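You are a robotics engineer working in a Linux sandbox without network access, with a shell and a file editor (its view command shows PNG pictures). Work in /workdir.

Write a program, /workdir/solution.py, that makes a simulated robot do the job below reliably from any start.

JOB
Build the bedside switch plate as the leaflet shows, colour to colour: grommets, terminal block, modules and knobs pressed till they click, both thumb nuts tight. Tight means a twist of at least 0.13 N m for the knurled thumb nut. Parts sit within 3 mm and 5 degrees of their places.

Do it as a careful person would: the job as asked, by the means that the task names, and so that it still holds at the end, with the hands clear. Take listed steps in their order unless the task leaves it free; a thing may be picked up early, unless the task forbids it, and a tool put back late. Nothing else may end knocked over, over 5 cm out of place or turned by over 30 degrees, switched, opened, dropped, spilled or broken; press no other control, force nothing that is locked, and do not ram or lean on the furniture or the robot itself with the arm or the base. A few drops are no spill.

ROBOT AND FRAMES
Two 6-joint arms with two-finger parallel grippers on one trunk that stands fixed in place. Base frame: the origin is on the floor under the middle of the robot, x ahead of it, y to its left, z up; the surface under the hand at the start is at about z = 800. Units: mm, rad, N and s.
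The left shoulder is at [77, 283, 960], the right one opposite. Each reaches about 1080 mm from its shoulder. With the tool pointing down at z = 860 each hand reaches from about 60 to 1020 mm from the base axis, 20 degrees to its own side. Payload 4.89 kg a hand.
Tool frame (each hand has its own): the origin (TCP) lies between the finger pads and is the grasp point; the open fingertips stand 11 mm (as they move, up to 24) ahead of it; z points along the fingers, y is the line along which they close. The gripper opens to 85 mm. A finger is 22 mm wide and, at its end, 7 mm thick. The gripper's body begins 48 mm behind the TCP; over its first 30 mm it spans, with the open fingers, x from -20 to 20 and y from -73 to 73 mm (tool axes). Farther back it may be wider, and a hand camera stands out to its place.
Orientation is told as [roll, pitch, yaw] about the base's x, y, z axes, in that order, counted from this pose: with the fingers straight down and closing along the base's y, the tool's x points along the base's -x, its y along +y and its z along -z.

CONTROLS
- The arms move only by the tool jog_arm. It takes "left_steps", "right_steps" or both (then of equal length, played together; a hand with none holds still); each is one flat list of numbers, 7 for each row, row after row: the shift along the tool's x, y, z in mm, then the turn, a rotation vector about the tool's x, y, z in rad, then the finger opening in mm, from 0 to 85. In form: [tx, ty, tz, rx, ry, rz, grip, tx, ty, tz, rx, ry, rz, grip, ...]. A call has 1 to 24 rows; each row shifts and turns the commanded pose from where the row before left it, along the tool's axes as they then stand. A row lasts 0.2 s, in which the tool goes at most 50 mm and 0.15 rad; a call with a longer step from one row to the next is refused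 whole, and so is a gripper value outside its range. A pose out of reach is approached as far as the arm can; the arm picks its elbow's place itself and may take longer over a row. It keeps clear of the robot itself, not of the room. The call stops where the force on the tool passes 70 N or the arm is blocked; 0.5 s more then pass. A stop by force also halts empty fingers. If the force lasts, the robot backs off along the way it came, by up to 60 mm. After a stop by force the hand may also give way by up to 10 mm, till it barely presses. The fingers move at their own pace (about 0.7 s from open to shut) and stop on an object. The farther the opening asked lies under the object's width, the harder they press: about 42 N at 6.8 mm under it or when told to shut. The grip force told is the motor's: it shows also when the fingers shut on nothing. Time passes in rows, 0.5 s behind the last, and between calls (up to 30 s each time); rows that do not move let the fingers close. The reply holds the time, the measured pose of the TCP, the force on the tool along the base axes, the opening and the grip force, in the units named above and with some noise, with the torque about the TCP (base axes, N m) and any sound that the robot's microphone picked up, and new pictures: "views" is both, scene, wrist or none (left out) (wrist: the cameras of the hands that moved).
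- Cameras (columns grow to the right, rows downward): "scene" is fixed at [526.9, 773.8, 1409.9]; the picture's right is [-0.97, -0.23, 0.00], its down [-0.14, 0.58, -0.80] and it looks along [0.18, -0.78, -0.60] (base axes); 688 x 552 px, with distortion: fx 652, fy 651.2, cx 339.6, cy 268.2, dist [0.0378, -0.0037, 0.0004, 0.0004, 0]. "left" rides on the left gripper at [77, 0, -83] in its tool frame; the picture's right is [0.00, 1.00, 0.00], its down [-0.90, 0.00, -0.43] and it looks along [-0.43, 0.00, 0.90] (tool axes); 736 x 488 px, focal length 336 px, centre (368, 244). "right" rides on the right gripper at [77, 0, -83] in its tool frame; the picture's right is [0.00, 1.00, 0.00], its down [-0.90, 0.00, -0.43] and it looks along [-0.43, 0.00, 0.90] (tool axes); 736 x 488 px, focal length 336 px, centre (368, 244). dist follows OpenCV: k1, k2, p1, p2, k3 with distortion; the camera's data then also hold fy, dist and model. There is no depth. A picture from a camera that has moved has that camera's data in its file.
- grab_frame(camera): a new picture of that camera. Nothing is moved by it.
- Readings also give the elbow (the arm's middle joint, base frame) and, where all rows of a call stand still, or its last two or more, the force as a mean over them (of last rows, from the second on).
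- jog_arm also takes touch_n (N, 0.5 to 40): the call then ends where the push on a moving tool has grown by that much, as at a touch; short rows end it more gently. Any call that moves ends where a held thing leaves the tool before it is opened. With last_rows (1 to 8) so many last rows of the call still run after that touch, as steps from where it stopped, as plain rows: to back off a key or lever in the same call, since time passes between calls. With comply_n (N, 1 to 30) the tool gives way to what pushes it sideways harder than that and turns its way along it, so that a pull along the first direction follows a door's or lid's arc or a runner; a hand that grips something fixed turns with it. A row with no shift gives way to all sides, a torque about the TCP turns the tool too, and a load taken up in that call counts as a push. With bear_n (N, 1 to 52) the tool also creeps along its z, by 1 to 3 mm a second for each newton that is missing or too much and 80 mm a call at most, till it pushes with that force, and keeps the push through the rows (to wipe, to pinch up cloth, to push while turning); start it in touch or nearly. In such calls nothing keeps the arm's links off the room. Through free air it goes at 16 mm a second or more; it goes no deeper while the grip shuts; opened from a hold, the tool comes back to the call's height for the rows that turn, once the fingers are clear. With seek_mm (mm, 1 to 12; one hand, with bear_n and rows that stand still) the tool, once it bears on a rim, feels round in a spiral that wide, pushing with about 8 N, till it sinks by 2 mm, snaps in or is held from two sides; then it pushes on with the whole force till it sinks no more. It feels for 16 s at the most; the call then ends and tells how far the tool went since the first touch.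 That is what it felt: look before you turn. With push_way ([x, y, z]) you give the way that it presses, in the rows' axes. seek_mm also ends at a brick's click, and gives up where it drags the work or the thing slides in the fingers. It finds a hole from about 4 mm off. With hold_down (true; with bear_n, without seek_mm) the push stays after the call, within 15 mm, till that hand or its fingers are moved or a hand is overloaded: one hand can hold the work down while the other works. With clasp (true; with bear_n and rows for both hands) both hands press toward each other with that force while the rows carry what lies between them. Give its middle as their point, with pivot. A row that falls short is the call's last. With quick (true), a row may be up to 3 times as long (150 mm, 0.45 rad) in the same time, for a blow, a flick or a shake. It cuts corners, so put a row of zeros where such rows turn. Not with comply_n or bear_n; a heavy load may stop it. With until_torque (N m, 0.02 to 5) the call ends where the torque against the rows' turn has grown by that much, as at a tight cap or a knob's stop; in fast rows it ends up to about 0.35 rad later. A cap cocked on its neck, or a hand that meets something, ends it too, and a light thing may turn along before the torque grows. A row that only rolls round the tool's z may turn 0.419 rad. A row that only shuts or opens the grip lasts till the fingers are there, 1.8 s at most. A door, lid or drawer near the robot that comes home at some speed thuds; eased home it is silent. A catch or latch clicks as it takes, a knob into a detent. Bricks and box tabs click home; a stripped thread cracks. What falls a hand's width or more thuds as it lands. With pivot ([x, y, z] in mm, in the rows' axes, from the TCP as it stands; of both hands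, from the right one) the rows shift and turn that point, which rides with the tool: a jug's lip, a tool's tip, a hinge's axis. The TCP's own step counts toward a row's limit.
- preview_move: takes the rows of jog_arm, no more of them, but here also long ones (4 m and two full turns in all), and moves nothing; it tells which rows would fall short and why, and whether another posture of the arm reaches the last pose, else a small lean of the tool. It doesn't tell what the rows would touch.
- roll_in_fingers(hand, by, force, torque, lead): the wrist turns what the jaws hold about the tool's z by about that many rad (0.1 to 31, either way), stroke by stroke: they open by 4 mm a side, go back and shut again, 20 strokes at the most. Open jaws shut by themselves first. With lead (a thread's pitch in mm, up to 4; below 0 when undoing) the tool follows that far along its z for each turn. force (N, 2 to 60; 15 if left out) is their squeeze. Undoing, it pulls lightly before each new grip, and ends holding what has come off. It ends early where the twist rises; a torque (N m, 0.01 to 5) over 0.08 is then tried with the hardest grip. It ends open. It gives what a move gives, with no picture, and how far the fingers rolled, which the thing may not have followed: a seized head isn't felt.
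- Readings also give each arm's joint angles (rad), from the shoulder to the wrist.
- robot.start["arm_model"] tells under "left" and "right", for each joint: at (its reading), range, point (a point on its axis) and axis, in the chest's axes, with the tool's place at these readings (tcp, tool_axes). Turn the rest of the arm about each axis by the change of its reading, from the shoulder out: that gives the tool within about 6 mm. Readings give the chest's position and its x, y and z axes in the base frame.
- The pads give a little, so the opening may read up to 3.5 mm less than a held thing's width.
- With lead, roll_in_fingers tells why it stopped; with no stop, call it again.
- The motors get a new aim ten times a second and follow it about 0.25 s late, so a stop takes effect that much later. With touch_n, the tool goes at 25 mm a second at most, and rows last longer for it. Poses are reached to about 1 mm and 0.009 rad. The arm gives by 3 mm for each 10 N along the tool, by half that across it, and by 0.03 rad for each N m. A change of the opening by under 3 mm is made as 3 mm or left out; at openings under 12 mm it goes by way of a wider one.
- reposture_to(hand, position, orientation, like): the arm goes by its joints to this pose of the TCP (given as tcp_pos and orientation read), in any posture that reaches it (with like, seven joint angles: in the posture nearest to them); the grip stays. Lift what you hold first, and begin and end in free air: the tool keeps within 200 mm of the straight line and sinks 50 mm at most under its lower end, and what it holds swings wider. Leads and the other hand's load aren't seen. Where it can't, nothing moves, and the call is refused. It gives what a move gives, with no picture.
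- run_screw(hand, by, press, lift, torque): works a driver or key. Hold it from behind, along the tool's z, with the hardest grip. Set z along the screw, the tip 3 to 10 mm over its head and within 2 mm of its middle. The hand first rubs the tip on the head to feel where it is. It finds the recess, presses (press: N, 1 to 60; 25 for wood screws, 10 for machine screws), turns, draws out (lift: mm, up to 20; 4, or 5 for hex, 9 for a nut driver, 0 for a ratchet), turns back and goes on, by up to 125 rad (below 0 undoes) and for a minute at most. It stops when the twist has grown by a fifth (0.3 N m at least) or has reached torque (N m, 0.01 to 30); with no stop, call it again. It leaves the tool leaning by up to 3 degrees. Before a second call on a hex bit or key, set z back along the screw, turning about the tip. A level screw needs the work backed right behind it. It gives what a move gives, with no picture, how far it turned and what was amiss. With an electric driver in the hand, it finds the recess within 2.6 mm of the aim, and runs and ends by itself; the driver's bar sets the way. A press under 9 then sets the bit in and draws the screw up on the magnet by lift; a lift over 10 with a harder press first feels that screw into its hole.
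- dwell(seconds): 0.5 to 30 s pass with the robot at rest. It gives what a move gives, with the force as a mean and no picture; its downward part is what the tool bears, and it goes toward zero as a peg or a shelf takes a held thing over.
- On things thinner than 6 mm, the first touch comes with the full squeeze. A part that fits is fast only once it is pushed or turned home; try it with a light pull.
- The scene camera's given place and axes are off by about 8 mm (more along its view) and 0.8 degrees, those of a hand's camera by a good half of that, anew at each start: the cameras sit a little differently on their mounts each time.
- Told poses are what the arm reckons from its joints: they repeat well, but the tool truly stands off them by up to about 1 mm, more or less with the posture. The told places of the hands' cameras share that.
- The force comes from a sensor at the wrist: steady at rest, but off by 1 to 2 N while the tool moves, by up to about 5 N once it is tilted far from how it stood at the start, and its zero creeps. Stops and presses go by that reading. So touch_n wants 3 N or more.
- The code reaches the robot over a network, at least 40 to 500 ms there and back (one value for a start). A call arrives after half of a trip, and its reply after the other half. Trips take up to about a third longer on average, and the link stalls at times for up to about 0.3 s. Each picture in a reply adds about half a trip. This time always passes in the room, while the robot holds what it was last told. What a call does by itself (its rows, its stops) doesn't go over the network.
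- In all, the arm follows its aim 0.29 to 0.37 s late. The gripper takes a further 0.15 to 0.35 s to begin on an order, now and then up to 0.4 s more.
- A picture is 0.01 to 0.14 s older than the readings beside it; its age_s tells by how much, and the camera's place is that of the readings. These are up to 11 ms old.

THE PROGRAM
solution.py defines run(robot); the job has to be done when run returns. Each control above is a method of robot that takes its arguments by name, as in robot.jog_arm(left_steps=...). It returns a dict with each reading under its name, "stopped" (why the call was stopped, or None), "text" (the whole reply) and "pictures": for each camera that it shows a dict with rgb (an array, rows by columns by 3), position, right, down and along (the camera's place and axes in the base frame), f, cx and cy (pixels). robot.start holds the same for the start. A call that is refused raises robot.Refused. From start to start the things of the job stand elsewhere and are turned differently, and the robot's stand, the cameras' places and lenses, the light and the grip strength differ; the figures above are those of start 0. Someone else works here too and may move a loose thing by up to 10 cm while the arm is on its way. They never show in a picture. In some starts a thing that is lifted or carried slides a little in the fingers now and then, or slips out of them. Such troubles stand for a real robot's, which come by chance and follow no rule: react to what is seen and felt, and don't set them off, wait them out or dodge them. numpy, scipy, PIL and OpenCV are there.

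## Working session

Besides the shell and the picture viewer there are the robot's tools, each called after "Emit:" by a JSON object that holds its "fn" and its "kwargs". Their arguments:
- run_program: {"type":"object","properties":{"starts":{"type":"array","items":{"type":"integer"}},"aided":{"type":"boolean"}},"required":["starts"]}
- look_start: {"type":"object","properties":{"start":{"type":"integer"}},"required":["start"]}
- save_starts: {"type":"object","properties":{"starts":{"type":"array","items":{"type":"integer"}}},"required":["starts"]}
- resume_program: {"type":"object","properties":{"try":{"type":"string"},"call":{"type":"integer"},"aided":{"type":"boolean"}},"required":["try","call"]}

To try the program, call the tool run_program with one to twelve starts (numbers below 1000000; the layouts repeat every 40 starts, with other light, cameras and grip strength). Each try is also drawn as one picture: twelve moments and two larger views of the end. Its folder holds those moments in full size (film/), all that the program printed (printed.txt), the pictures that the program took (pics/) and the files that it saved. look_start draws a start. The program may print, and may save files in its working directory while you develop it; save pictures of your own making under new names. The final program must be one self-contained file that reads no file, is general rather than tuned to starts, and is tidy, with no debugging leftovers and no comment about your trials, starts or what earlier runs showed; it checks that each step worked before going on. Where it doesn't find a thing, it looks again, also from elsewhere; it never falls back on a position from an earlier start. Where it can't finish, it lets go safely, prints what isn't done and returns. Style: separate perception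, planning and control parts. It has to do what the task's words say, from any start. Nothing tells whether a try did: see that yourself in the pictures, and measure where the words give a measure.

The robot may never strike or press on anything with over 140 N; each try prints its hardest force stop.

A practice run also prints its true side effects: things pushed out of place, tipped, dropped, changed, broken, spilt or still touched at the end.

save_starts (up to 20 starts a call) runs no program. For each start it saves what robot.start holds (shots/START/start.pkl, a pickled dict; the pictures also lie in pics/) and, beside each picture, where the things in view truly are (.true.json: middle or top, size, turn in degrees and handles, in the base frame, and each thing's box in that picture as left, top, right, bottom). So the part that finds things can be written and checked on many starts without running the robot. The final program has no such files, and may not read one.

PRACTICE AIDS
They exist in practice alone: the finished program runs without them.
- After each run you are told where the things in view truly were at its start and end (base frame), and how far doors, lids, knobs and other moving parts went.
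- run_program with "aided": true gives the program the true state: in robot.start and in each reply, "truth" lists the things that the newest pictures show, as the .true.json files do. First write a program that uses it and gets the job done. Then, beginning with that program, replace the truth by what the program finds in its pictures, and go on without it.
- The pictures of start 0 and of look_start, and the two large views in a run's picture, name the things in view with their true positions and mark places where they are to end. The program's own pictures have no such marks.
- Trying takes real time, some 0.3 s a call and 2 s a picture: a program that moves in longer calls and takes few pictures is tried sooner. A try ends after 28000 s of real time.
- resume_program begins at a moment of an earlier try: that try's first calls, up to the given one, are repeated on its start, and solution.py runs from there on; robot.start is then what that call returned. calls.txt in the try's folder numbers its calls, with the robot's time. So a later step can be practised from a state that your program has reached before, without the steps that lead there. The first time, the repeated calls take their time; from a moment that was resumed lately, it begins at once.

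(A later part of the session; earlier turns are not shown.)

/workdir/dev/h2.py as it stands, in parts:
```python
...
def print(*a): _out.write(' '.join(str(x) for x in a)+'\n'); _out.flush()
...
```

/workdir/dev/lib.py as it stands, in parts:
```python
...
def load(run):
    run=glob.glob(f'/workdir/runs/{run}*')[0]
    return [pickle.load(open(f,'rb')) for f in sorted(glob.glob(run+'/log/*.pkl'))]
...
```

View /workdir/pics/m.png

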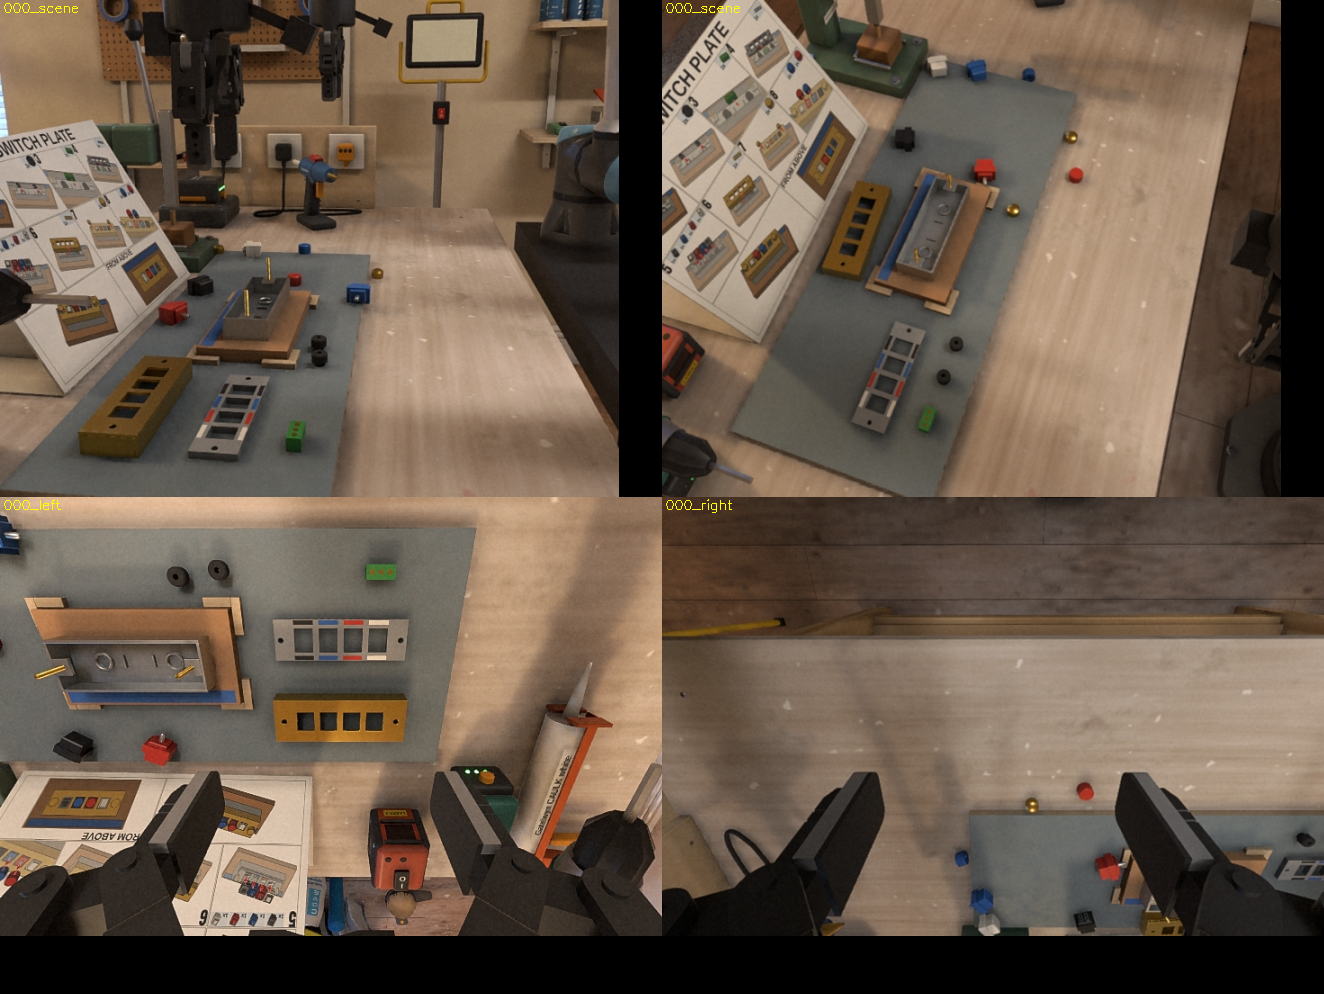

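```bash
cd /workdir && df -h /workdir | tail -1; du -sh runs; cat runs/016_start0/calls.txt | head -5; ls runs/016_start0/pics | head -12 | tr '\n' ' '; python3 - <<'E'
import pickle,numpy as np
np.set_printoptions(suppress=True,linewidth=200,precision=2)
for h in ('left','right'):
    a=np.array([[*r[h+'_tcp_pos'],*r[h+'_orientation'],r[h+'_gripper_width']] for r in (pickle.load(open(f'/workdir/shots/{s}/start.pkl','rb')) for s in range(40))]); print(h,a.min(0),a.max(0))
r=pickle.load(open('/workdir/shots/3/start.pkl','rb')); print([k for k in r]); print(r['chest position'],r['chest axes'])
import glob
for f in sorted(glob.glob('/workdir/runs/014_start2/log/*.pkl')):
    n,k,r=pickle.load(open(f,'rb'))
    if n=='roll_in_fingers': print(k,{a:b for a,b in r.items() if not a.startswith(('left','right','chest','text','pictures','truth'))},r['right_torque'])
seen=set()
for f in sorted(glob.glob('/workdir/runs/0*/log/*.pkl')):
    n,k,r=pickle.load(open(f,'rb'))
    for a,b in r.items():
        if a in('stopped','heard') and b and str(b)[:45] not in seen: seen.add(str(b)[:45]); print(a,repr(b)[:330])
        if a not in seen and not a.startswith(('left','right','chest')): seen.add(a); print('key',a,repr(b)[:100] if a not in('pictures','truth','text','arm_model') else '')
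E
```

```text
/dev/vda        252G  2.2G   79G   3% /
547M	runs
1 2.7 s jog_arm
2 3.0 s grab_frame
3 6.0 s jog_arm
4 6.4 s grab_frame
5 9.2 s jog_arm
000_left.json 000_left.png 000_right.json 000_right.png 000_scene.json 000_scene.png 002_left.json 002_left.png 005_left.json 005_left.png 007_left.json 007_left.png left [ 480.    95.9 1056.9   -0.    -0.    -0.    85. ] [ 673.1  440.5 1164.     0.     0.     0.    85.3]
right [ 498.2 -453.9 1060.1   -0.    -0.    -0.    85. ] [ 685.3  -86.3 1160.     0.     0.     0.    85.3]
['stopped', 'text', 'time', 'left_tcp_pos', 'left_orientation', 'left_wrist_force', 'left_torque', 'left_gripper_width', 'left_grasp_force', 'left_joint angles', 'left_elbow', 'right_tcp_pos', 'right_orientation', 'right_wrist_force', 'right_torque', 'right_gripper_width', 'right_grasp_force', 'right_joint angles', 'right_elbow', 'chest position', 'chest axes', 'pictures', 'arm_model']
[0.0, 0.1, 959.9] [[1.0, -0.0002, 0.0], [0.0002, 1.0, 0.0], [0.0, 0.0, 1.0]]
{'hand': 'right', 'by': 6.3, 'force': 15, 'torque': 0.2, 'lead': 1.0} {'stopped': None, 'time': 129.2, 'fingers rolled': 6.301, 'strokes': 4} [-0.02, -0.05, 0.0]
{'hand': 'right', 'by': 31, 'force': 15, 'torque': 0.2, 'lead': 1.0} {'stopped': None, 'time': 195.7, 'fingers rolled': 17.977, 'strokes': 7} [0.01, -0.02, 0.0]
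{'hand': 'right', 'by': 31, 'force': 15, 'torque': 0.2, 'lead': 1.0} {'stopped': 'the twist at the wrist rose to the torque asked for', 'time': 266.7, 'fingers rolled': 13.806, 'strokes': 7} [-0.02, 0.03, -0.01]
{'hand': 'right', 'by': 6.3, 'force': 15, 'torque': 0.2, 'lead': 1.0} {'stopped': None, 'time': 325.5, 'fingers rolled': 6.301, 'strokes': 4} [0.04, 0.01, 0.0]
{'hand': 'right', 'by': 31, 'force': 15, 'torque': 0.2, 'lead': 1.0} {'stopped': None, 'time': 391.8, 'fingers rolled': 17.802, 'strokes': 7} [0.04, 0.04, -0.01]
{'hand': 'right', 'by': 31, 'force': 15, 'torque': 0.2, 'lead': 1.0} {'stopped': 'the twist at the wrist rose to the torque asked for', 'time': 463.1, 'fingers rolled': 13.806, 'strokes': 7} [-0.03, 0.02, -0.01]
key stopped None
key text 
key time 0.0
key pictures 
key arm_model 
key truth 
stopped "stopped in row 10 (left hand): the force on the tool changed by as much as was asked; the commanded pose now lies on the row's line, as far along as the tool got"
key stopped in row 10 (left hand) "the force on the tool changed by as much as was asked; the commanded pose now lies on the row's lin
stopped "stopped in row 8 (left hand): the force on the tool changed by as much as was asked; the commanded pose now lies on the row's line, as far along as the tool got"
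key stopped in row 8 (left hand) "the force on the tool changed by as much as was asked; the commanded pose now lies on the row's lin
stopped "stopped in row 7 (left hand): the force on the tool changed by as much as was asked; the commanded pose now lies on the row's line, as far along as the tool got"
key stopped in row 7 (left hand) "the force on the tool changed by as much as was asked; the commanded pose now lies on the row's lin
stopped "stopped in row 6 (left hand): the force on the tool changed by as much as was asked; the commanded pose now lies on the row's line, as far along as the tool got"
key stopped in row 6 (left hand) "the force on the tool changed by as much as was asked; the commanded pose now lies on the row's lin
heard 'snap'
key heard 'snap'
stopped 'stopped in row 1 (left hand): the held thing left the tool; the commanded pose is now the measured one'
heard 'thud'
key stopped in row 1 (left hand) 'the held thing left the tool; the commanded pose is now the measured one'
stopped 'stopped in row 3 (left hand): the held thing left the tool; the commanded pose is now the measured one'
key stopped in row 3 (left hand) 'the held thing left the tool; the commanded pose is now the measured one'
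key taken ''
stopped "stopped in row 16 (left hand): the force on the tool changed by as much as was asked; the commanded pose now lies on the row's line, as far along as the tool got"
key stopped in row 16 (left hand) "the force on the tool changed by as much as was asked; the commanded pose now lies on the row's lin
stopped "stopped in row 5 (right hand): the force on the tool changed by as much as was asked; the commanded pose now lies on the row's line, as far along as the tool got"
key stopped in row 5 (right hand) "the force on the tool changed by as much as was asked; the commanded pose now lies on the row's lin
stopped "stopped in row 6 (right hand): the force on the tool changed by as much as was asked; the commanded pose now lies on the row's line, as far along as the tool got"
key stopped in row 6 (right hand) "the force on the tool changed by as much as was asked; the commanded pose now lies on the row's lin
stopped 'stopped in row 6 (right hand): it sank and bears again, or is held from two sides; the commanded pose is now the measured one'
key the right tool went since the first touch [-1.0, -1.4, -14.5]
stopped 'stopped in row 1 (right hand): the held thing left the tool; the commanded pose is now the measured one'
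key stopped in row 1 (right hand) 'the held thing left the tool; the commanded pose is now the measured one'
stopped 'stopped in row 3 (right hand): the held thing left the tool; the commanded pose is now the measured one'
key stopped in row 3 (right hand) 'the held thing left the tool; the commanded pose is now the measured one'
stopped "stopped in row 12 (right hand): the force on the tool changed by as much as was asked; the commanded pose now lies on the row's line, as far along as the tool got"
key stopped in row 12 (right hand) "the force on the tool changed by as much as was asked; the commanded pose now lies on the row's lin
stopped 'stopped in row 5 (right hand): the held thing left the tool; the commanded pose is now the measured one'
stopped 'stopped in row 4 (right hand): the held thing left the tool; the commanded pose is now the measured one'
key stopped in row 4 (right hand) 'the held thing left the tool; the commanded pose is now the measured one'
stopped "stopped in row 22 (left hand): the force on the tool changed by as much as was asked; the commanded pose now lies on the row's line, as far along as the tool got"
key stopped in row 22 (left hand) "the force on the tool changed by as much as was asked; the commanded pose now lies on the row's lin
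stopped "stopped in row 18 (left hand): the force on the tool changed by as much as was asked; the commanded pose now lies on the row's line, as far along as the tool got"
key stopped in row 18 (left hand) "the force on the tool changed by as much as was asked; the commanded pose now lies on the row's lin
stopped 'stopped in row 6 (left hand): it sank and bears again, or is held from two sides; the commanded pose is now the measured one'
key the left tool went since the first touch [-0.5, 0.5, -11.3]
stopped "stopped in row 9 (right hand): the force on the tool changed by as much as was asked; the commanded pose now lies on the row's line, as far along as the tool got"
key stopped in row 9 (right hand) "the force on the tool changed by as much as was asked; the commanded pose now lies on the row's lin
key fingers rolled 6.301
key strokes 4
stopped 'the twist at the wrist rose to the torque asked for'
stopped "stopped in row 7 (right hand): the force on the tool changed by as much as was asked; the commanded pose now lies on the row's line, as far along as the tool got"
key stopped in row 7 (right hand) "the force on the tool changed by as much as was asked; the commanded pose now lies on the row's lin
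```

```bash
cd /workdir; ls; wc -l src/*.py dev/*.py; cat src/10_geom.py src/20_kit.py
```

```text
dev
pics
runs
shots
solution.py
src
start0
tab.py
tab.txt
tab2.py
  193 src/10_geom.py
  149 src/20_kit.py
  206 src/30_perception.py
  245 src/35_scene.py
   66 dev/ba.py
   36 dev/base.py
   34 dev/dims.py
   24 dev/e1.py
   32 dev/e2.py
   31 dev/e3.py
   20 dev/e4.py
   33 dev/e5.py
   13 dev/e6.py
   23 dev/e7.py
   31 dev/e8.py
   58 dev/h.py
   82 dev/h2.py
   40 dev/kin.py
   13 dev/ld.py
   62 dev/lib.py
   10 dev/log.py
   16 dev/mont.py
   13 dev/ortho.py
   15 dev/t1.py
   16 dev/t10.py
   24 dev/t2.py
   32 dev/t3.py
   32 dev/t4.py
   27 dev/t5.py
   24 dev/t6.py
   36 dev/t7.py
   12 dev/t8.py
   17 dev/t9.py
 1665 total
"""Builds the bedside switch plate with a two-armed robot.

Parts of this file: geometry, the kit, perception, planning, control and the job.
Units are mm, rad and N; poses are in the robot's base frame unless said otherwise.
"""
import itertools
import math

import cv2
import numpy as np
from scipy import fft, ndimage
from scipy.spatial.transform import Rotation


# ======================================================================================
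# Geometry
# ======================================================================================

def vec(*values):
    return np.array(values, float)


EX, EY, UP = np.eye(3)
SIDES = (1, -1)
TOOL_DOWN = np.diag([-1.0, 1.0, -1.0])


def norm(v):
    return float(np.linalg.norm(v))


def unit(v):
    return v / (np.linalg.norm(v, axis=-1, keepdims=True) + 1e-12)


def turn(rotation_vector):
    return Rotation.from_rotvec(rotation_vector).as_matrix()


def turn_vector(matrix):
    return Rotation.from_matrix(matrix).as_rotvec()


def angle_between(a, b):
    return math.acos(min(1.0, max(-1.0, float(a @ b))))


def turn_onto(a, b):
    """The least turn that takes the unit vector a to b."""
    return turn(unit(np.cross(a, b)) * angle_between(a, b))


def axes_from(z, x):
    """Right-handed axes with the given z and with x as near as can be to the given x."""
    z = unit(z)
    x = unit(x - z * (x @ z))
    return np.column_stack([x, np.cross(z, x), z])


class Pose:
    """A rigid placement: R holds the axes as columns, p is the origin."""

    def __init__(self, R=None, p=(0, 0, 0)):
        self.R = np.eye(3) if R is None else R
        self.p = np.array(p, float)

    def __matmul__(self, other):
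        return Pose(self.R @ other.R, self.R @ other.p + self.p)

    def inverse(self):
        return Pose(self.R.T, -self.R.T @ self.p)

    def place(self, points):
        return np.asarray(points, float) @ self.R.T + self.p

    def local(self, points):
        return (np.asarray(points, float) - self.p) @ self.R

    def shifted(self, shift):
        return Pose(self.R, self.p + shift)

    def turned(self, rotation_vector, about):
        R = turn(rotation_vector)
        return Pose(R @ self.R, R @ (self.p - about) + about)

    @property
    def z(self):
        return self.R[:, 2]


class Solids:
    """Boxes and cylinders, stacked so that many points are tested against them at once."""

    def __init__(self, axes=(), middles=(), halves=(), rounds=()):
        self.axes = np.reshape(axes, (-1, 3, 3))
        self.middles = np.reshape(middles, (-1, 3))
        self.halves = np.reshape(halves, (-1, 3))
        self.rounds = np.array(rounds, bool)

    def __add__(self, other):
        return Solids(*map(np.concatenate, zip(self._arrays(), other._arrays())))

    def _arrays(self):
        return self.axes, self.middles, self.halves, self.rounds

    def _local(self, points):
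        return (points[None] - self.middles[:, None]) @ self.axes

    def at(self, pose):
        return Solids(pose.R @ self.axes, pose.place(self.middles), self.halves, self.rounds)

    def grown(self, margin):
        return Solids(self.axes, self.middles, self.halves + margin, self.rounds)

    def near(self, point, radius):
        keep = self._distances(point[None])[:, 0] < radius
        return Solids(*(array[keep] for array in self._arrays()))

    def _distances(self, points):
        local = self._local(points)
        over = np.abs(local) - self.halves[:, None]
        radial = np.hypot(local[self.rounds, :, 0], local[self.rounds, :, 1])
        over[self.rounds, :, 0] = radial - self.halves[self.rounds, :1]
        over[self.rounds, :, 1] = -np.inf
        return np.linalg.norm(np.maximum(over, 0), axis=2) + np.minimum(over.max(2), 0)

    def distance(self, points):
        """Each point's distance from the nearest solid; below zero inside one."""
        return self._distances(points).min(0, initial=np.inf)

    def top(self, points):
        """The height of the highest of these upright solids over or under each point."""
        tops = np.zeros(points.shape[:-1])
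        for axes, middle, half in zip(self.axes, self.middles, self.halves):
            covers = (np.abs((points - middle) @ axes[:, :2]) < half[:2]).all(-1)
            tops = np.maximum(tops, covers * (middle[2] + half[2]))
        return tops

    def corners(self):
        """For each solid, points whose hull it is."""
        box = vec(*itertools.product(SIDES, repeat=3))
        prism = vec(*((math.cos(a), math.sin(a), z) for a in np.arange(16) * math.pi / 8 for z in SIDES))
        return [middle + ((prism if is_round else box) * half) @ axes.T
                for axes, middle, half, is_round in zip(*self._arrays())]

    def hide(self, points, eye):
        """Which points have a solid between them and the eye."""
        start = self._local(points)
        ray = unit(self._local(eye[None]) - start) + 1e-9
        low, high = (-self.halves[:, None] - start) / ray, (self.halves[:, None] - start) / ray
        enter, leave = np.minimum(low, high).max(2), np.maximum(low, high).min(2)
        flat_start, flat_ray = start[self.rounds, :, :2], ray[self.rounds, :, :2]
        a, b = (flat_ray ** 2).sum(2), (flat_start * flat_ray).sum(2)
        c = (flat_start ** 2).sum(2) - self.halves[self.rounds, :1] ** 2
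        root = np.sqrt(np.maximum(b * b - a * c, 0))
        enter[self.rounds] = np.maximum(enter[self.rounds], (-b - root) / a)
        leave[self.rounds] = np.minimum(leave[self.rounds], (-b + root) / a)
        length = np.linalg.norm(eye - points, axis=1)
        return (np.minimum(leave, length) - np.maximum(enter, 0) > 0.3).any(0)


def span(x, y, z):
    """The box that spans these three ranges."""
    ranges = np.array([x, y, z], float)
    return Solids(np.eye(3), ranges.mean(1), np.abs(np.diff(ranges)) / 2, [False])


def slab(size_x, size_y, z, x=0, y=0):
    return span((x - size_x / 2, x + size_x / 2), (y - size_y / 2, y + size_y / 2), z)


def drum(diameter, z, x=0, y=0):
    box = slab(diameter, diameter, z, x, y)
    return Solids(box.axes, box.middles, box.halves, [True])


def joined(solids):
    return sum(solids, Solids())


def rectangle(size_x, size_y, z, x=0, y=0):
    """The sides of a level rectangle, as pairs of end points."""
    corners = vec(x, y, z) + vec((1, 1, 0), (-1, 1, 0), (-1, -1, 0), (1, -1, 0)) * (size_x / 2, size_y / 2, 0)
    return list(zip(corners, np.roll(corners, 1, 0)))


def circle(diameter, z, x=0, y=0):
    """A level circle, as short tangents given by their end points."""
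    count = max(10, round(1.5 * diameter))
    angles = np.arange(count) * 2 * math.pi / count
    outward = np.column_stack([np.cos(angles), np.sin(angles), 0 * angles])
    points, along = vec(x, y, z) + outward * diameter / 2, np.cross(UP, outward) * 0.1
    return list(zip(points - along, points + along))


# ======================================================================================
# The kit
# ======================================================================================

class Shape:
    """What a thing looks like: solids with sharp edges, smooth ones, and lines drawn on them."""

    def __init__(self, solids, lines=(), smooth=Solids(), spacing=2.0):
        self.sharp, self.solids, self.spacing = solids, solids + smooth, spacing
        self.low = (self.solids.middles - self.solids.halves).min(0)
        self.high = (self.solids.middles + self.solids.halves).max(0)
        self.middle = (self.low + self.high) / 2
        self.radius = norm(self.high - self.middle)
        lines = list(lines)
        for (x, y, z), (a, b, c), is_round in zip(solids.middles, solids.halves, solids.rounds):
            if is_round:
                lines += circle(2 * a, z - c, x, y) + circle(2 * a, z + c, x, y)
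            else:
                bottom, top = rectangle(2 * a, 2 * b, z - c, x, y), rectangle(2 * a, 2 * b, z + c, x, y)
                lines += bottom + top + [(below[0], above[0]) for below, above in zip(bottom, top)]
        self.points, self.tangents = self._sampled(lines)

    def _sampled(self, lines):
        points, tangents = [np.zeros((0, 3))], [np.zeros((0, 3))]
        for a, b in lines:
            count = max(1, int(norm(b - a) / self.spacing))
            points.append(a + np.outer((np.arange(count) + 0.5) / count, b - a))
            tangents.append(np.tile(unit(b - a), (count, 1)))
        return np.vstack(points), np.vstack(tangents)

    def edges(self, eye):
        """Points and tangents of the edges that the shape does not itself hide from this eye."""
        flanks = []
        for middle, half in zip(self.sharp.middles[self.sharp.rounds], self.sharp.halves[self.sharp.rounds]):
            toward = (eye - middle) * (1, 1, 0)
            if norm(toward) > 1.5 * half[0]:
                for sign in (-1, 1):
                    flank = middle + turn(UP * sign * math.acos(half[0] / norm(toward))) @ unit(toward) * half[0]
                    flanks.append((flank - UP * half[2], flank + UP * half[2]))
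        points, tangents = self._sampled(flanks)
        points, tangents = np.vstack([self.points, points]), np.vstack([self.tangents, tangents])
        shown = ~self.solids.hide(points, eye)
        return points[shown], tangents[shown]


class Kind:
    """A kind of part. Its frame has its origin under its middle and lies as the box's when fitted."""

    def __init__(self, name, colour, shape, waist, body=None, marks=(), hole=None, keyed=False):
        self.name, self.colour, self.shape = name, colour, shape
        self.waist = waist                      # the solid that the fingers take
        self.body = body or shape.solids        # the solids that have its colour
        self.marks = marks                      # (point, colour) on its top face
        self.hole = hole                        # the height of the end opposite a blind hole
        self.keyed = keyed                      # whether a half turn about z matters
        self.round = bool(waist.rounds[0])
        self.long = shape.radius > 60
        self.corners = np.vstack(shape.solids.corners())

    def alike(self, a, b):
        """The angle between two sets of axes, for all that can be seen of the part."""
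        if self.round:
            return angle_between(a[:, 2], b[:, 2])
        turns = [np.eye(3)] if self.keyed else [np.eye(3), np.diag([-1, -1, 1])]
        return math.acos(min(1, max(max(np.trace(a.T @ b @ half) - 1 for half in turns) / 2, -1)))

    def faces(self):
        """The part's own directions that point up when it rests on level ground."""
        return [UP, EX, -UP] if self.round else [UP, EX, EY, -UP]


# Heights in the back box's frame, whose origin is the middle of its floor; x points to the stripe.
TABLE, BOARD, BASE, RIM, PLATE_TOP, STUD_TOP = -33.0, -21.0, -3.0, 25.0, 49.0, 58.0
STUD_Y = 68
SLOTS = {"white": 42, "red": 14, "blue": -14, "black": -42}

STRIPE = slab(16, 200, (BASE, BASE), x=44.1)
STUDS = joined(drum(4.7, (RIM, STUD_TOP), y=STUD_Y * side) for side in SIDES)
STEEL = slab(56, 160, (BASE, RIM))
CLEATS = joined(span((x * a, x * b), (y * c, y * d), (BOARD, BOARD + 9))
                for x in SIDES for y in SIDES for a, b, c, d in ((56, 67, 76, 117), (26, 56, 106, 117)))
BACK_BOX = Shape(
    joined([slab(110, 210, (BOARD, BASE)), slab(51, 155, (BASE, 0)), STUDS]
           + [span((25 * side, 28 * side), (-80, 80), (BASE, RIM)) for side in SIDES]
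           + [span((-28, 28), (77 * side, 80 * side), (BASE, RIM)) for side in SIDES]
           + [span((-9, 9), (61 * side, 77 * side), (RIM - 3, RIM)) for side in SIDES]
           + [drum(20, (0, 3.5), y=40 * side) for side in SIDES]),
    lines=rectangle(16, 200, BASE, x=44.1) + circle(16, 3.5, y=40) + circle(16, 3.5, y=-40), spacing=4.0)
WORK_BOARD = Shape(slab(280, 720, (TABLE, BOARD), x=10), spacing=10.0)
TABLE_TOP = slab(3000, 3000, (TABLE - 50, TABLE))


def windows(size_x, size_y, z):
    holes = circle(6.3, z, y=STUD_Y) + circle(6.3, z, y=-STUD_Y)
    return holes + [side for y in SLOTS.values() for side in rectangle(size_x, size_y, z, y=y)]


def module_kind(name, colour, top=Solids()):
    flange = slab(34, 23.7, (15, 27))
    body = slab(26, 20, (0, 15)) + flange + slab(23, 19.5, (27, 31.7))
    return Kind(name, colour, Shape(body + top), flange, body)


def knob_kind(colour):
    side = drum(22, (0, 14.6))
    return Kind(colour + " knob", colour, Shape(side, circle(7, 0), drum(19, (14.6, 16))), side, hole=16)


GROMMET = Kind(
    "grommet", "black",
    Shape(drum(18.9, (4.8, 14.3)), circle(16.7, 16) + circle(5.5, 16) + circle(11, 0) + circle(5.5, 0),
          drum(11, (0, 2.4)) + drum(14, (2.4, 4.8)) + drum(16.7, (14.3, 16))),
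    drum(19, (4.8, 14.3)))
BLOCK = Kind(
    "terminal block", "green",
    Shape(slab(14, 30, (0, 14.8)), [line for y in (-9, 0, 9) for line in circle(5, 14.8, y=y)]),
    slab(14, 30, (0, 15)), marks=[((0, y, 15), "brass") for y in (-9, 0, 9)])
FRAME = Kind(
    "grid frame", "white",
    Shape(slab(45.8, 150, (0, 8)),
          windows(27, 21.1, 8) + windows(27, 21.1, 0)
          + [line for y in SLOTS.values() for side in SIDES for line in rectangle(5, 22, 8, 20 * side, y)[1::2]],
          spacing=3.0),
    slab(46, 150, (0, 8)), keyed=True,
    body=joined([slab(46, 22, (0, 8), y=64 * side) for side in SIDES] + [slab(46, 7, (4, 8), y=y) for y in (-28, 0, 28)]
                + [slab(4, 106, (4, 8), x=15.5 * side) for side in SIDES]),
    marks=[((20 * side, SLOTS[colour] + y, 8), colour) for colour in ("red", "blue") for side in SIDES for y in (-5, 5)])
PLATE = Kind(
    "faceplate", "brass",
    Shape(slab(56, 160, (0, 23.6)), windows(24.5, 21, 23.6) + rectangle(50, 154, 0), spacing=3.0),
    slab(56, 160, (0, 23)))
NUT = Kind(
    "thumb nut", "brass",
    Shape(drum(18.9, (0, 11.4)), circle(5.5, 0), drum(13, (11.4, 12.9)) + drum(6, (12.9, 14))),
    drum(19, (0, 11.4)), hole=14)
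SHAFT = drum(6, (31.7, 44))
MODULES = [module_kind("rocker switch", "white"), module_kind("red dimmer", "red", SHAFT),
           module_kind("blue dimmer", "blue", SHAFT), module_kind("charger", "black")]
KNOBS = [knob_kind("red"), knob_kind("blue")]

# The leaflet's steps, in order: what goes where in the box's frame.
LEAFLET = ([(GROMMET, vec(0, 40 * side, 0)) for side in SIDES]
           + [(BLOCK, vec(0, 0, 0)), (FRAME, vec(0, 0, RIM))]
           + [(kind, vec(0, SLOTS[kind.colour], 18)) for kind in MODULES]
           + [(PLATE, vec(0, 0, RIM))]
           + [(NUT, vec(0, STUD_Y * side, PLATE_TOP)) for side in SIDES]
           + [(kind, vec(0, SLOTS[kind.colour], 51)) for kind in KNOBS])
```

```bash
cd /workdir; cat src/30_perception.py
```

```text
# ======================================================================================
# Perception
# ======================================================================================

def tip_length(opening):
    """How far the fingertips stand ahead of the TCP; the fingers swing on links."""
    return math.sqrt(57.1 ** 2 - (opening / 2 - 4.9) ** 2) - 33.0


def gripper_solids(opening):
    tip, inner = tip_length(opening), opening / 2
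    fingers = [span((-half, half), (side * inner, side * (inner + thick)), (tip - back, tip - front))
               for side in (-1, 1)
               for half, thick, back, front in ((11, 7.5, 38, 0), (12, 18, 45, 22), (19.5, 33, 95, 38))]
    return joined(fingers) + slab(76, 90, (-150, -62))


def ramp(values, zero, one):
    return np.clip((values - zero) / (one - zero), 0, 1)


def fill_hull(image, pixels, value):
    corners = np.round((np.clip(pixels, -5000, 5000) - 0.5) * 8).astype(np.int32)
    cv2.fillConvexPoly(image, cv2.convexHull(corners), value, shift=3)


class Mount:
    """How a hand camera truly sits, seen from where it is told to be, and its colour cast."""

    def __init__(self):
        self.error = Pose()
        self.cast = np.zeros(2)


class View:
    """One picture from a hand camera."""

    def __init__(self, picture, mount, tool, opening):
        self.told = Pose(axes_from(vec(*picture["along"]), vec(*picture["right"])), picture["position"])
        self.mount, self.tool = mount, tool
        self.focal, self.centre = picture["f"], vec(picture["cx"], picture["cy"])
        self.rgb = np.array(picture["rgb"], np.uint8)
        self.size = vec(*self.rgb.shape[1::-1])
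        self.colours = None
        self.gripper = gripper_solids(opening).grown(1.5).at(tool)
        tone = cv2.GaussianBlur(16 * np.sqrt(self.rgb.astype(np.float32) + 4), (0, 0), 0.7)
        dx, dy = (cv2.Scharr(tone, -1, *order, scale=1 / 32) for order in ((1, 0), (0, 1)))
        self.slopes = np.dstack([(dx * dx).mean(2), (dx * dy).mean(2), (dy * dy).mean(2)])
        self.grain = max(0.6, 4 * float(np.median(self.slopes[::4, ::4, 0] + self.slopes[::4, ::4, 2])))

    @property
    def camera(self):
        return self.told @ self.mount.error

    def project(self, points):
        local = self.camera.local(points)
        return local[..., :2] / np.maximum(local[..., 2:], 1) * self.focal + self.centre

    def rays(self, pixels):
        flat = (np.asarray(pixels, float) - self.centre) / self.focal
        return unit(np.concatenate([flat, np.ones_like(flat[..., :1])], -1) @ self.camera.R.T)

    def shows(self, points, others):
        pixels = self.project(points)
        inside = ((pixels > 3) & (pixels < self.size - 4)).all(1)
        return inside & ~(others + self.gripper).hide(points, self.camera.p)

    def read(self, image, pixels):
        """The image's values at a two-dimensional array of pixel places."""
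        if not pixels.size:
            return np.zeros(pixels.shape[:2] + image.shape[2:])
        places = (pixels - 0.5).astype(np.float32)
        return cv2.remap(image, places, None, cv2.INTER_LINEAR, borderMode=cv2.BORDER_REPLICATE)

    def paint(self, image, solids, value):
        for corners in solids.corners():
            if (self.camera.local(corners)[:, 2] > 1).any():
                fill_hull(image, self.project(corners), value)
        return image

    def shades(self):
        """Per pixel, on a log scale: brightness, red against green, and blue against green."""
        level = np.log(cv2.GaussianBlur(self.rgb.astype(np.float32), (0, 0), 1.0) + 6)
        return np.dstack([level.mean(2), level[..., ::2] - level[..., 1:2] - np.float32(self.mount.cast)])

    def sort_colours(self, covered):
        """Notes for each colour of the kit how much each pixel has it; covered hides the ground."""
        shades = self.shades()
        light, red, blue = cv2.split(shades)
        warmth = red - blue
        bare = self.paint((np.hypot(red, blue) < 0.33).astype(np.uint8), covered + self.gripper, 0)[::6, ::6]
        nearest = tuple(ndimage.distance_transform_edt(bare == 0, return_distances=False, return_indices=True))
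        width = int(np.clip(130 / 6 * self.focal / max(self.camera.p[2] - 800, 1), 15, 61)) | 1

        def over_ground(image, scale, offset):
            coarse = cv2.convertScaleAbs(cv2.blur(image, (5, 5))[::6, ::6][nearest] + offset, alpha=scale)
            ground = cv2.medianBlur(coarse, width).astype(np.float32) / scale - offset
            return image - cv2.resize(ground, image.shape[::-1])

        lighter, warmer = over_ground(light, 45, 0), over_ground(cv2.blur(warmth, (3, 3)), 200, 0.5)
        tests = {
            "red": [ramp(red, 0.5, 0.75)],
            "blue": [ramp(blue - red, 0.25, 0.5)],
            "green": [ramp(-red, 0.05, 0.2), ramp(-blue, 0.2, 0.4)],
            "brass": [ramp(-blue, 0.3, 0.5), ramp(red, -0.1, 0.05), ramp(red, 0.6, 0.45)],
            "black": [ramp(-lighter, 0.42, 0.7), ramp(np.hypot(red, blue), 0.4, 0.25)],
            "white": [ramp(warmth, 0.02, 0.06), ramp(warmth, 0.26, 0.2), ramp(lighter, -0.65, -0.45),
                      ramp(np.abs(red + blue), 0.25, 0.15),
                      ramp(np.abs(warmer) / 0.045 + np.maximum(lighter, 0) / 0.25, 0.6, 1.4)],
        }
        self.colours = {name: (255 * np.min(ramps, 0)).astype(np.uint8) for name, ramps in tests.items()}

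    def edge_power(self, pixels, normals):
        """The squared slope across the edges with these normals, and how edge-like it is (0 to 1)."""
        slopes = self.read(self.slopes, pixels)
        x, y = normals[:, :1], normals[:, 1:]
        across = np.maximum(slopes[..., 0] * x * x + 2 * slopes[..., 1] * x * y + slopes[..., 2] * y * y, 0)
        along = np.maximum(slopes[..., 0] + slopes[..., 2] - across, 0)
        return across, across / (across + 4 * along + self.grain)


class Trace:
    """A shape's edges in one view, each with the picture's edges that lie near it."""

    def __init__(self, view, shape, pose, others):
        self.view = view
        points, tangents = shape.edges(pose.local(view.camera.p))
        points, tangents = pose.place(points), tangents @ pose.R.T
        shown = view.shows(points, others)
        self.points = points[shown]
        self.pixels = view.project(self.points)
        along = unit(view.project(self.points + 0.1 * tangents[shown]) - self.pixels)
        self.normals = np.column_stack([-along[:, 1], along[:, 0]])

    def peaks(self, reach, shift=0):
        """Offsets along the normals and strengths of the picture's edges within reach."""
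        steps = np.arange(-math.ceil(reach) - 1, math.ceil(reach) + 2)
        places = (self.pixels + shift)[:, None] + self.normals[:, None] * steps[:, None]
        power, strength = self.view.edge_power(places, self.normals)
        level = np.log(power + 1e-3)
        before, here, after = level[:, :-2], level[:, 1:-1], level[:, 2:]
        is_peak = (here > before) & (here >= after)
        fraction = np.where(is_peak, (after - before) / (4 * here - 2 * before - 2 * after + 1e-6), 0)
        return steps[1:-1] + fraction + (self.normals * shift).sum(1)[:, None], strength[:, 1:-1] * is_peak

    def best_shift(self, reach):
        """The shift in the picture, within reach, that lays the most edges on edges."""
        steps = np.arange(-reach, reach + 0.1, 1.0)
        shifts = np.stack(np.meshgrid(steps, steps), -1).reshape(-1, 2)
        strength = self.view.edge_power(self.pixels[:, None] + shifts, self.normals)[1]
        return shifts[strength.sum(0).argmax()]

    def sensitivity(self, about):
        """Pixels along each normal for a shift and a turn of the shape, and of the camera."""
        camera = self.view.camera
        local = camera.local(self.points)
        inward = -(self.normals * local[:, :2]).sum(1) / local[:, 2]
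        seen = np.column_stack([self.normals, inward]) * self.view.focal / local[:, 2:]
        world = seen @ camera.R.T
        return np.hstack([world, np.cross(self.points - about, world), -seen, -np.cross(local, seen)])

    def support(self):
        offsets, strengths = self.peaks(2)
        return (strengths * np.exp(-0.5 * (offsets / 0.9) ** 2)).max(1)


def belief(shift, tilt, axes=np.eye(3)):
    """The weight of a guess at a pose, from its spreads in mm and rad along and about the axes."""
    both = np.kron(np.eye(2), axes)
    return both @ np.diag(1 / np.hstack([np.ones(3) * shift, np.ones(3) * tilt]) ** 2) @ both.T


def fit(shape, guess, weight, views, others, reaches=(5, 3, 2), search=0, mount=None, start=None):
    """Moves a shape from a guess till its edges lie on those in the views.

    With search, each view is first matched by a shift of up to so many pixels.
    With mount, that camera's error is solved for as well.
    """
    pose, anchor = start or guess, guess.place(shape.middle)
    size = 12 if mount else 6
    prior = np.zeros((12, 12))
    prior[:6, :6], prior[6:, 6:] = weight, belief(5, 0.01)
    prior = prior[:size, :size]
    for reach in reaches:
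        about = pose.place(shape.middle)
        traces = [trace for trace in (Trace(view, shape, pose, others) for view in views) if len(trace.points) > 5]
        if not traces:
            break
        shifts = [trace.best_shift(search) if search else np.zeros(2) for trace in traces]
        offsets, strengths = map(np.vstack, zip(*(trace.peaks(reach, shift) for trace, shift in zip(traces, shifts))))
        rows = np.vstack([trace.sensitivity(about) for trace in traces])[:, :size]
        expected = np.hstack([trace.normals @ shift for trace, shift in zip(traces, shifts)])
        strayed = np.hstack([about - anchor, turn_vector(pose.R @ guess.R.T)]
                            + ([mount.error.p, turn_vector(mount.error.R)] if mount else []))
        for spread in np.geomspace(0.6 * reach, max(0.25 * reach, 0.6), 5):
            pull = strengths * np.exp(-0.5 * ((offsets - expected[:, None]) / spread) ** 2)
            share = pull / (pull.sum(1, keepdims=True) + 0.15)
            step = np.linalg.solve(rows.T @ (rows * share.sum(1)[:, None]) + prior,
                                   rows.T @ (share * offsets).sum(1) - prior @ strayed)
            expected = rows @ step
        pose, search = pose.turned(step[3:6], about).shifted(step[:3]), 0
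        if mount:
            mount.error = mount.error @ Pose(turn(step[9:]), step[6:9])
    return pose
```

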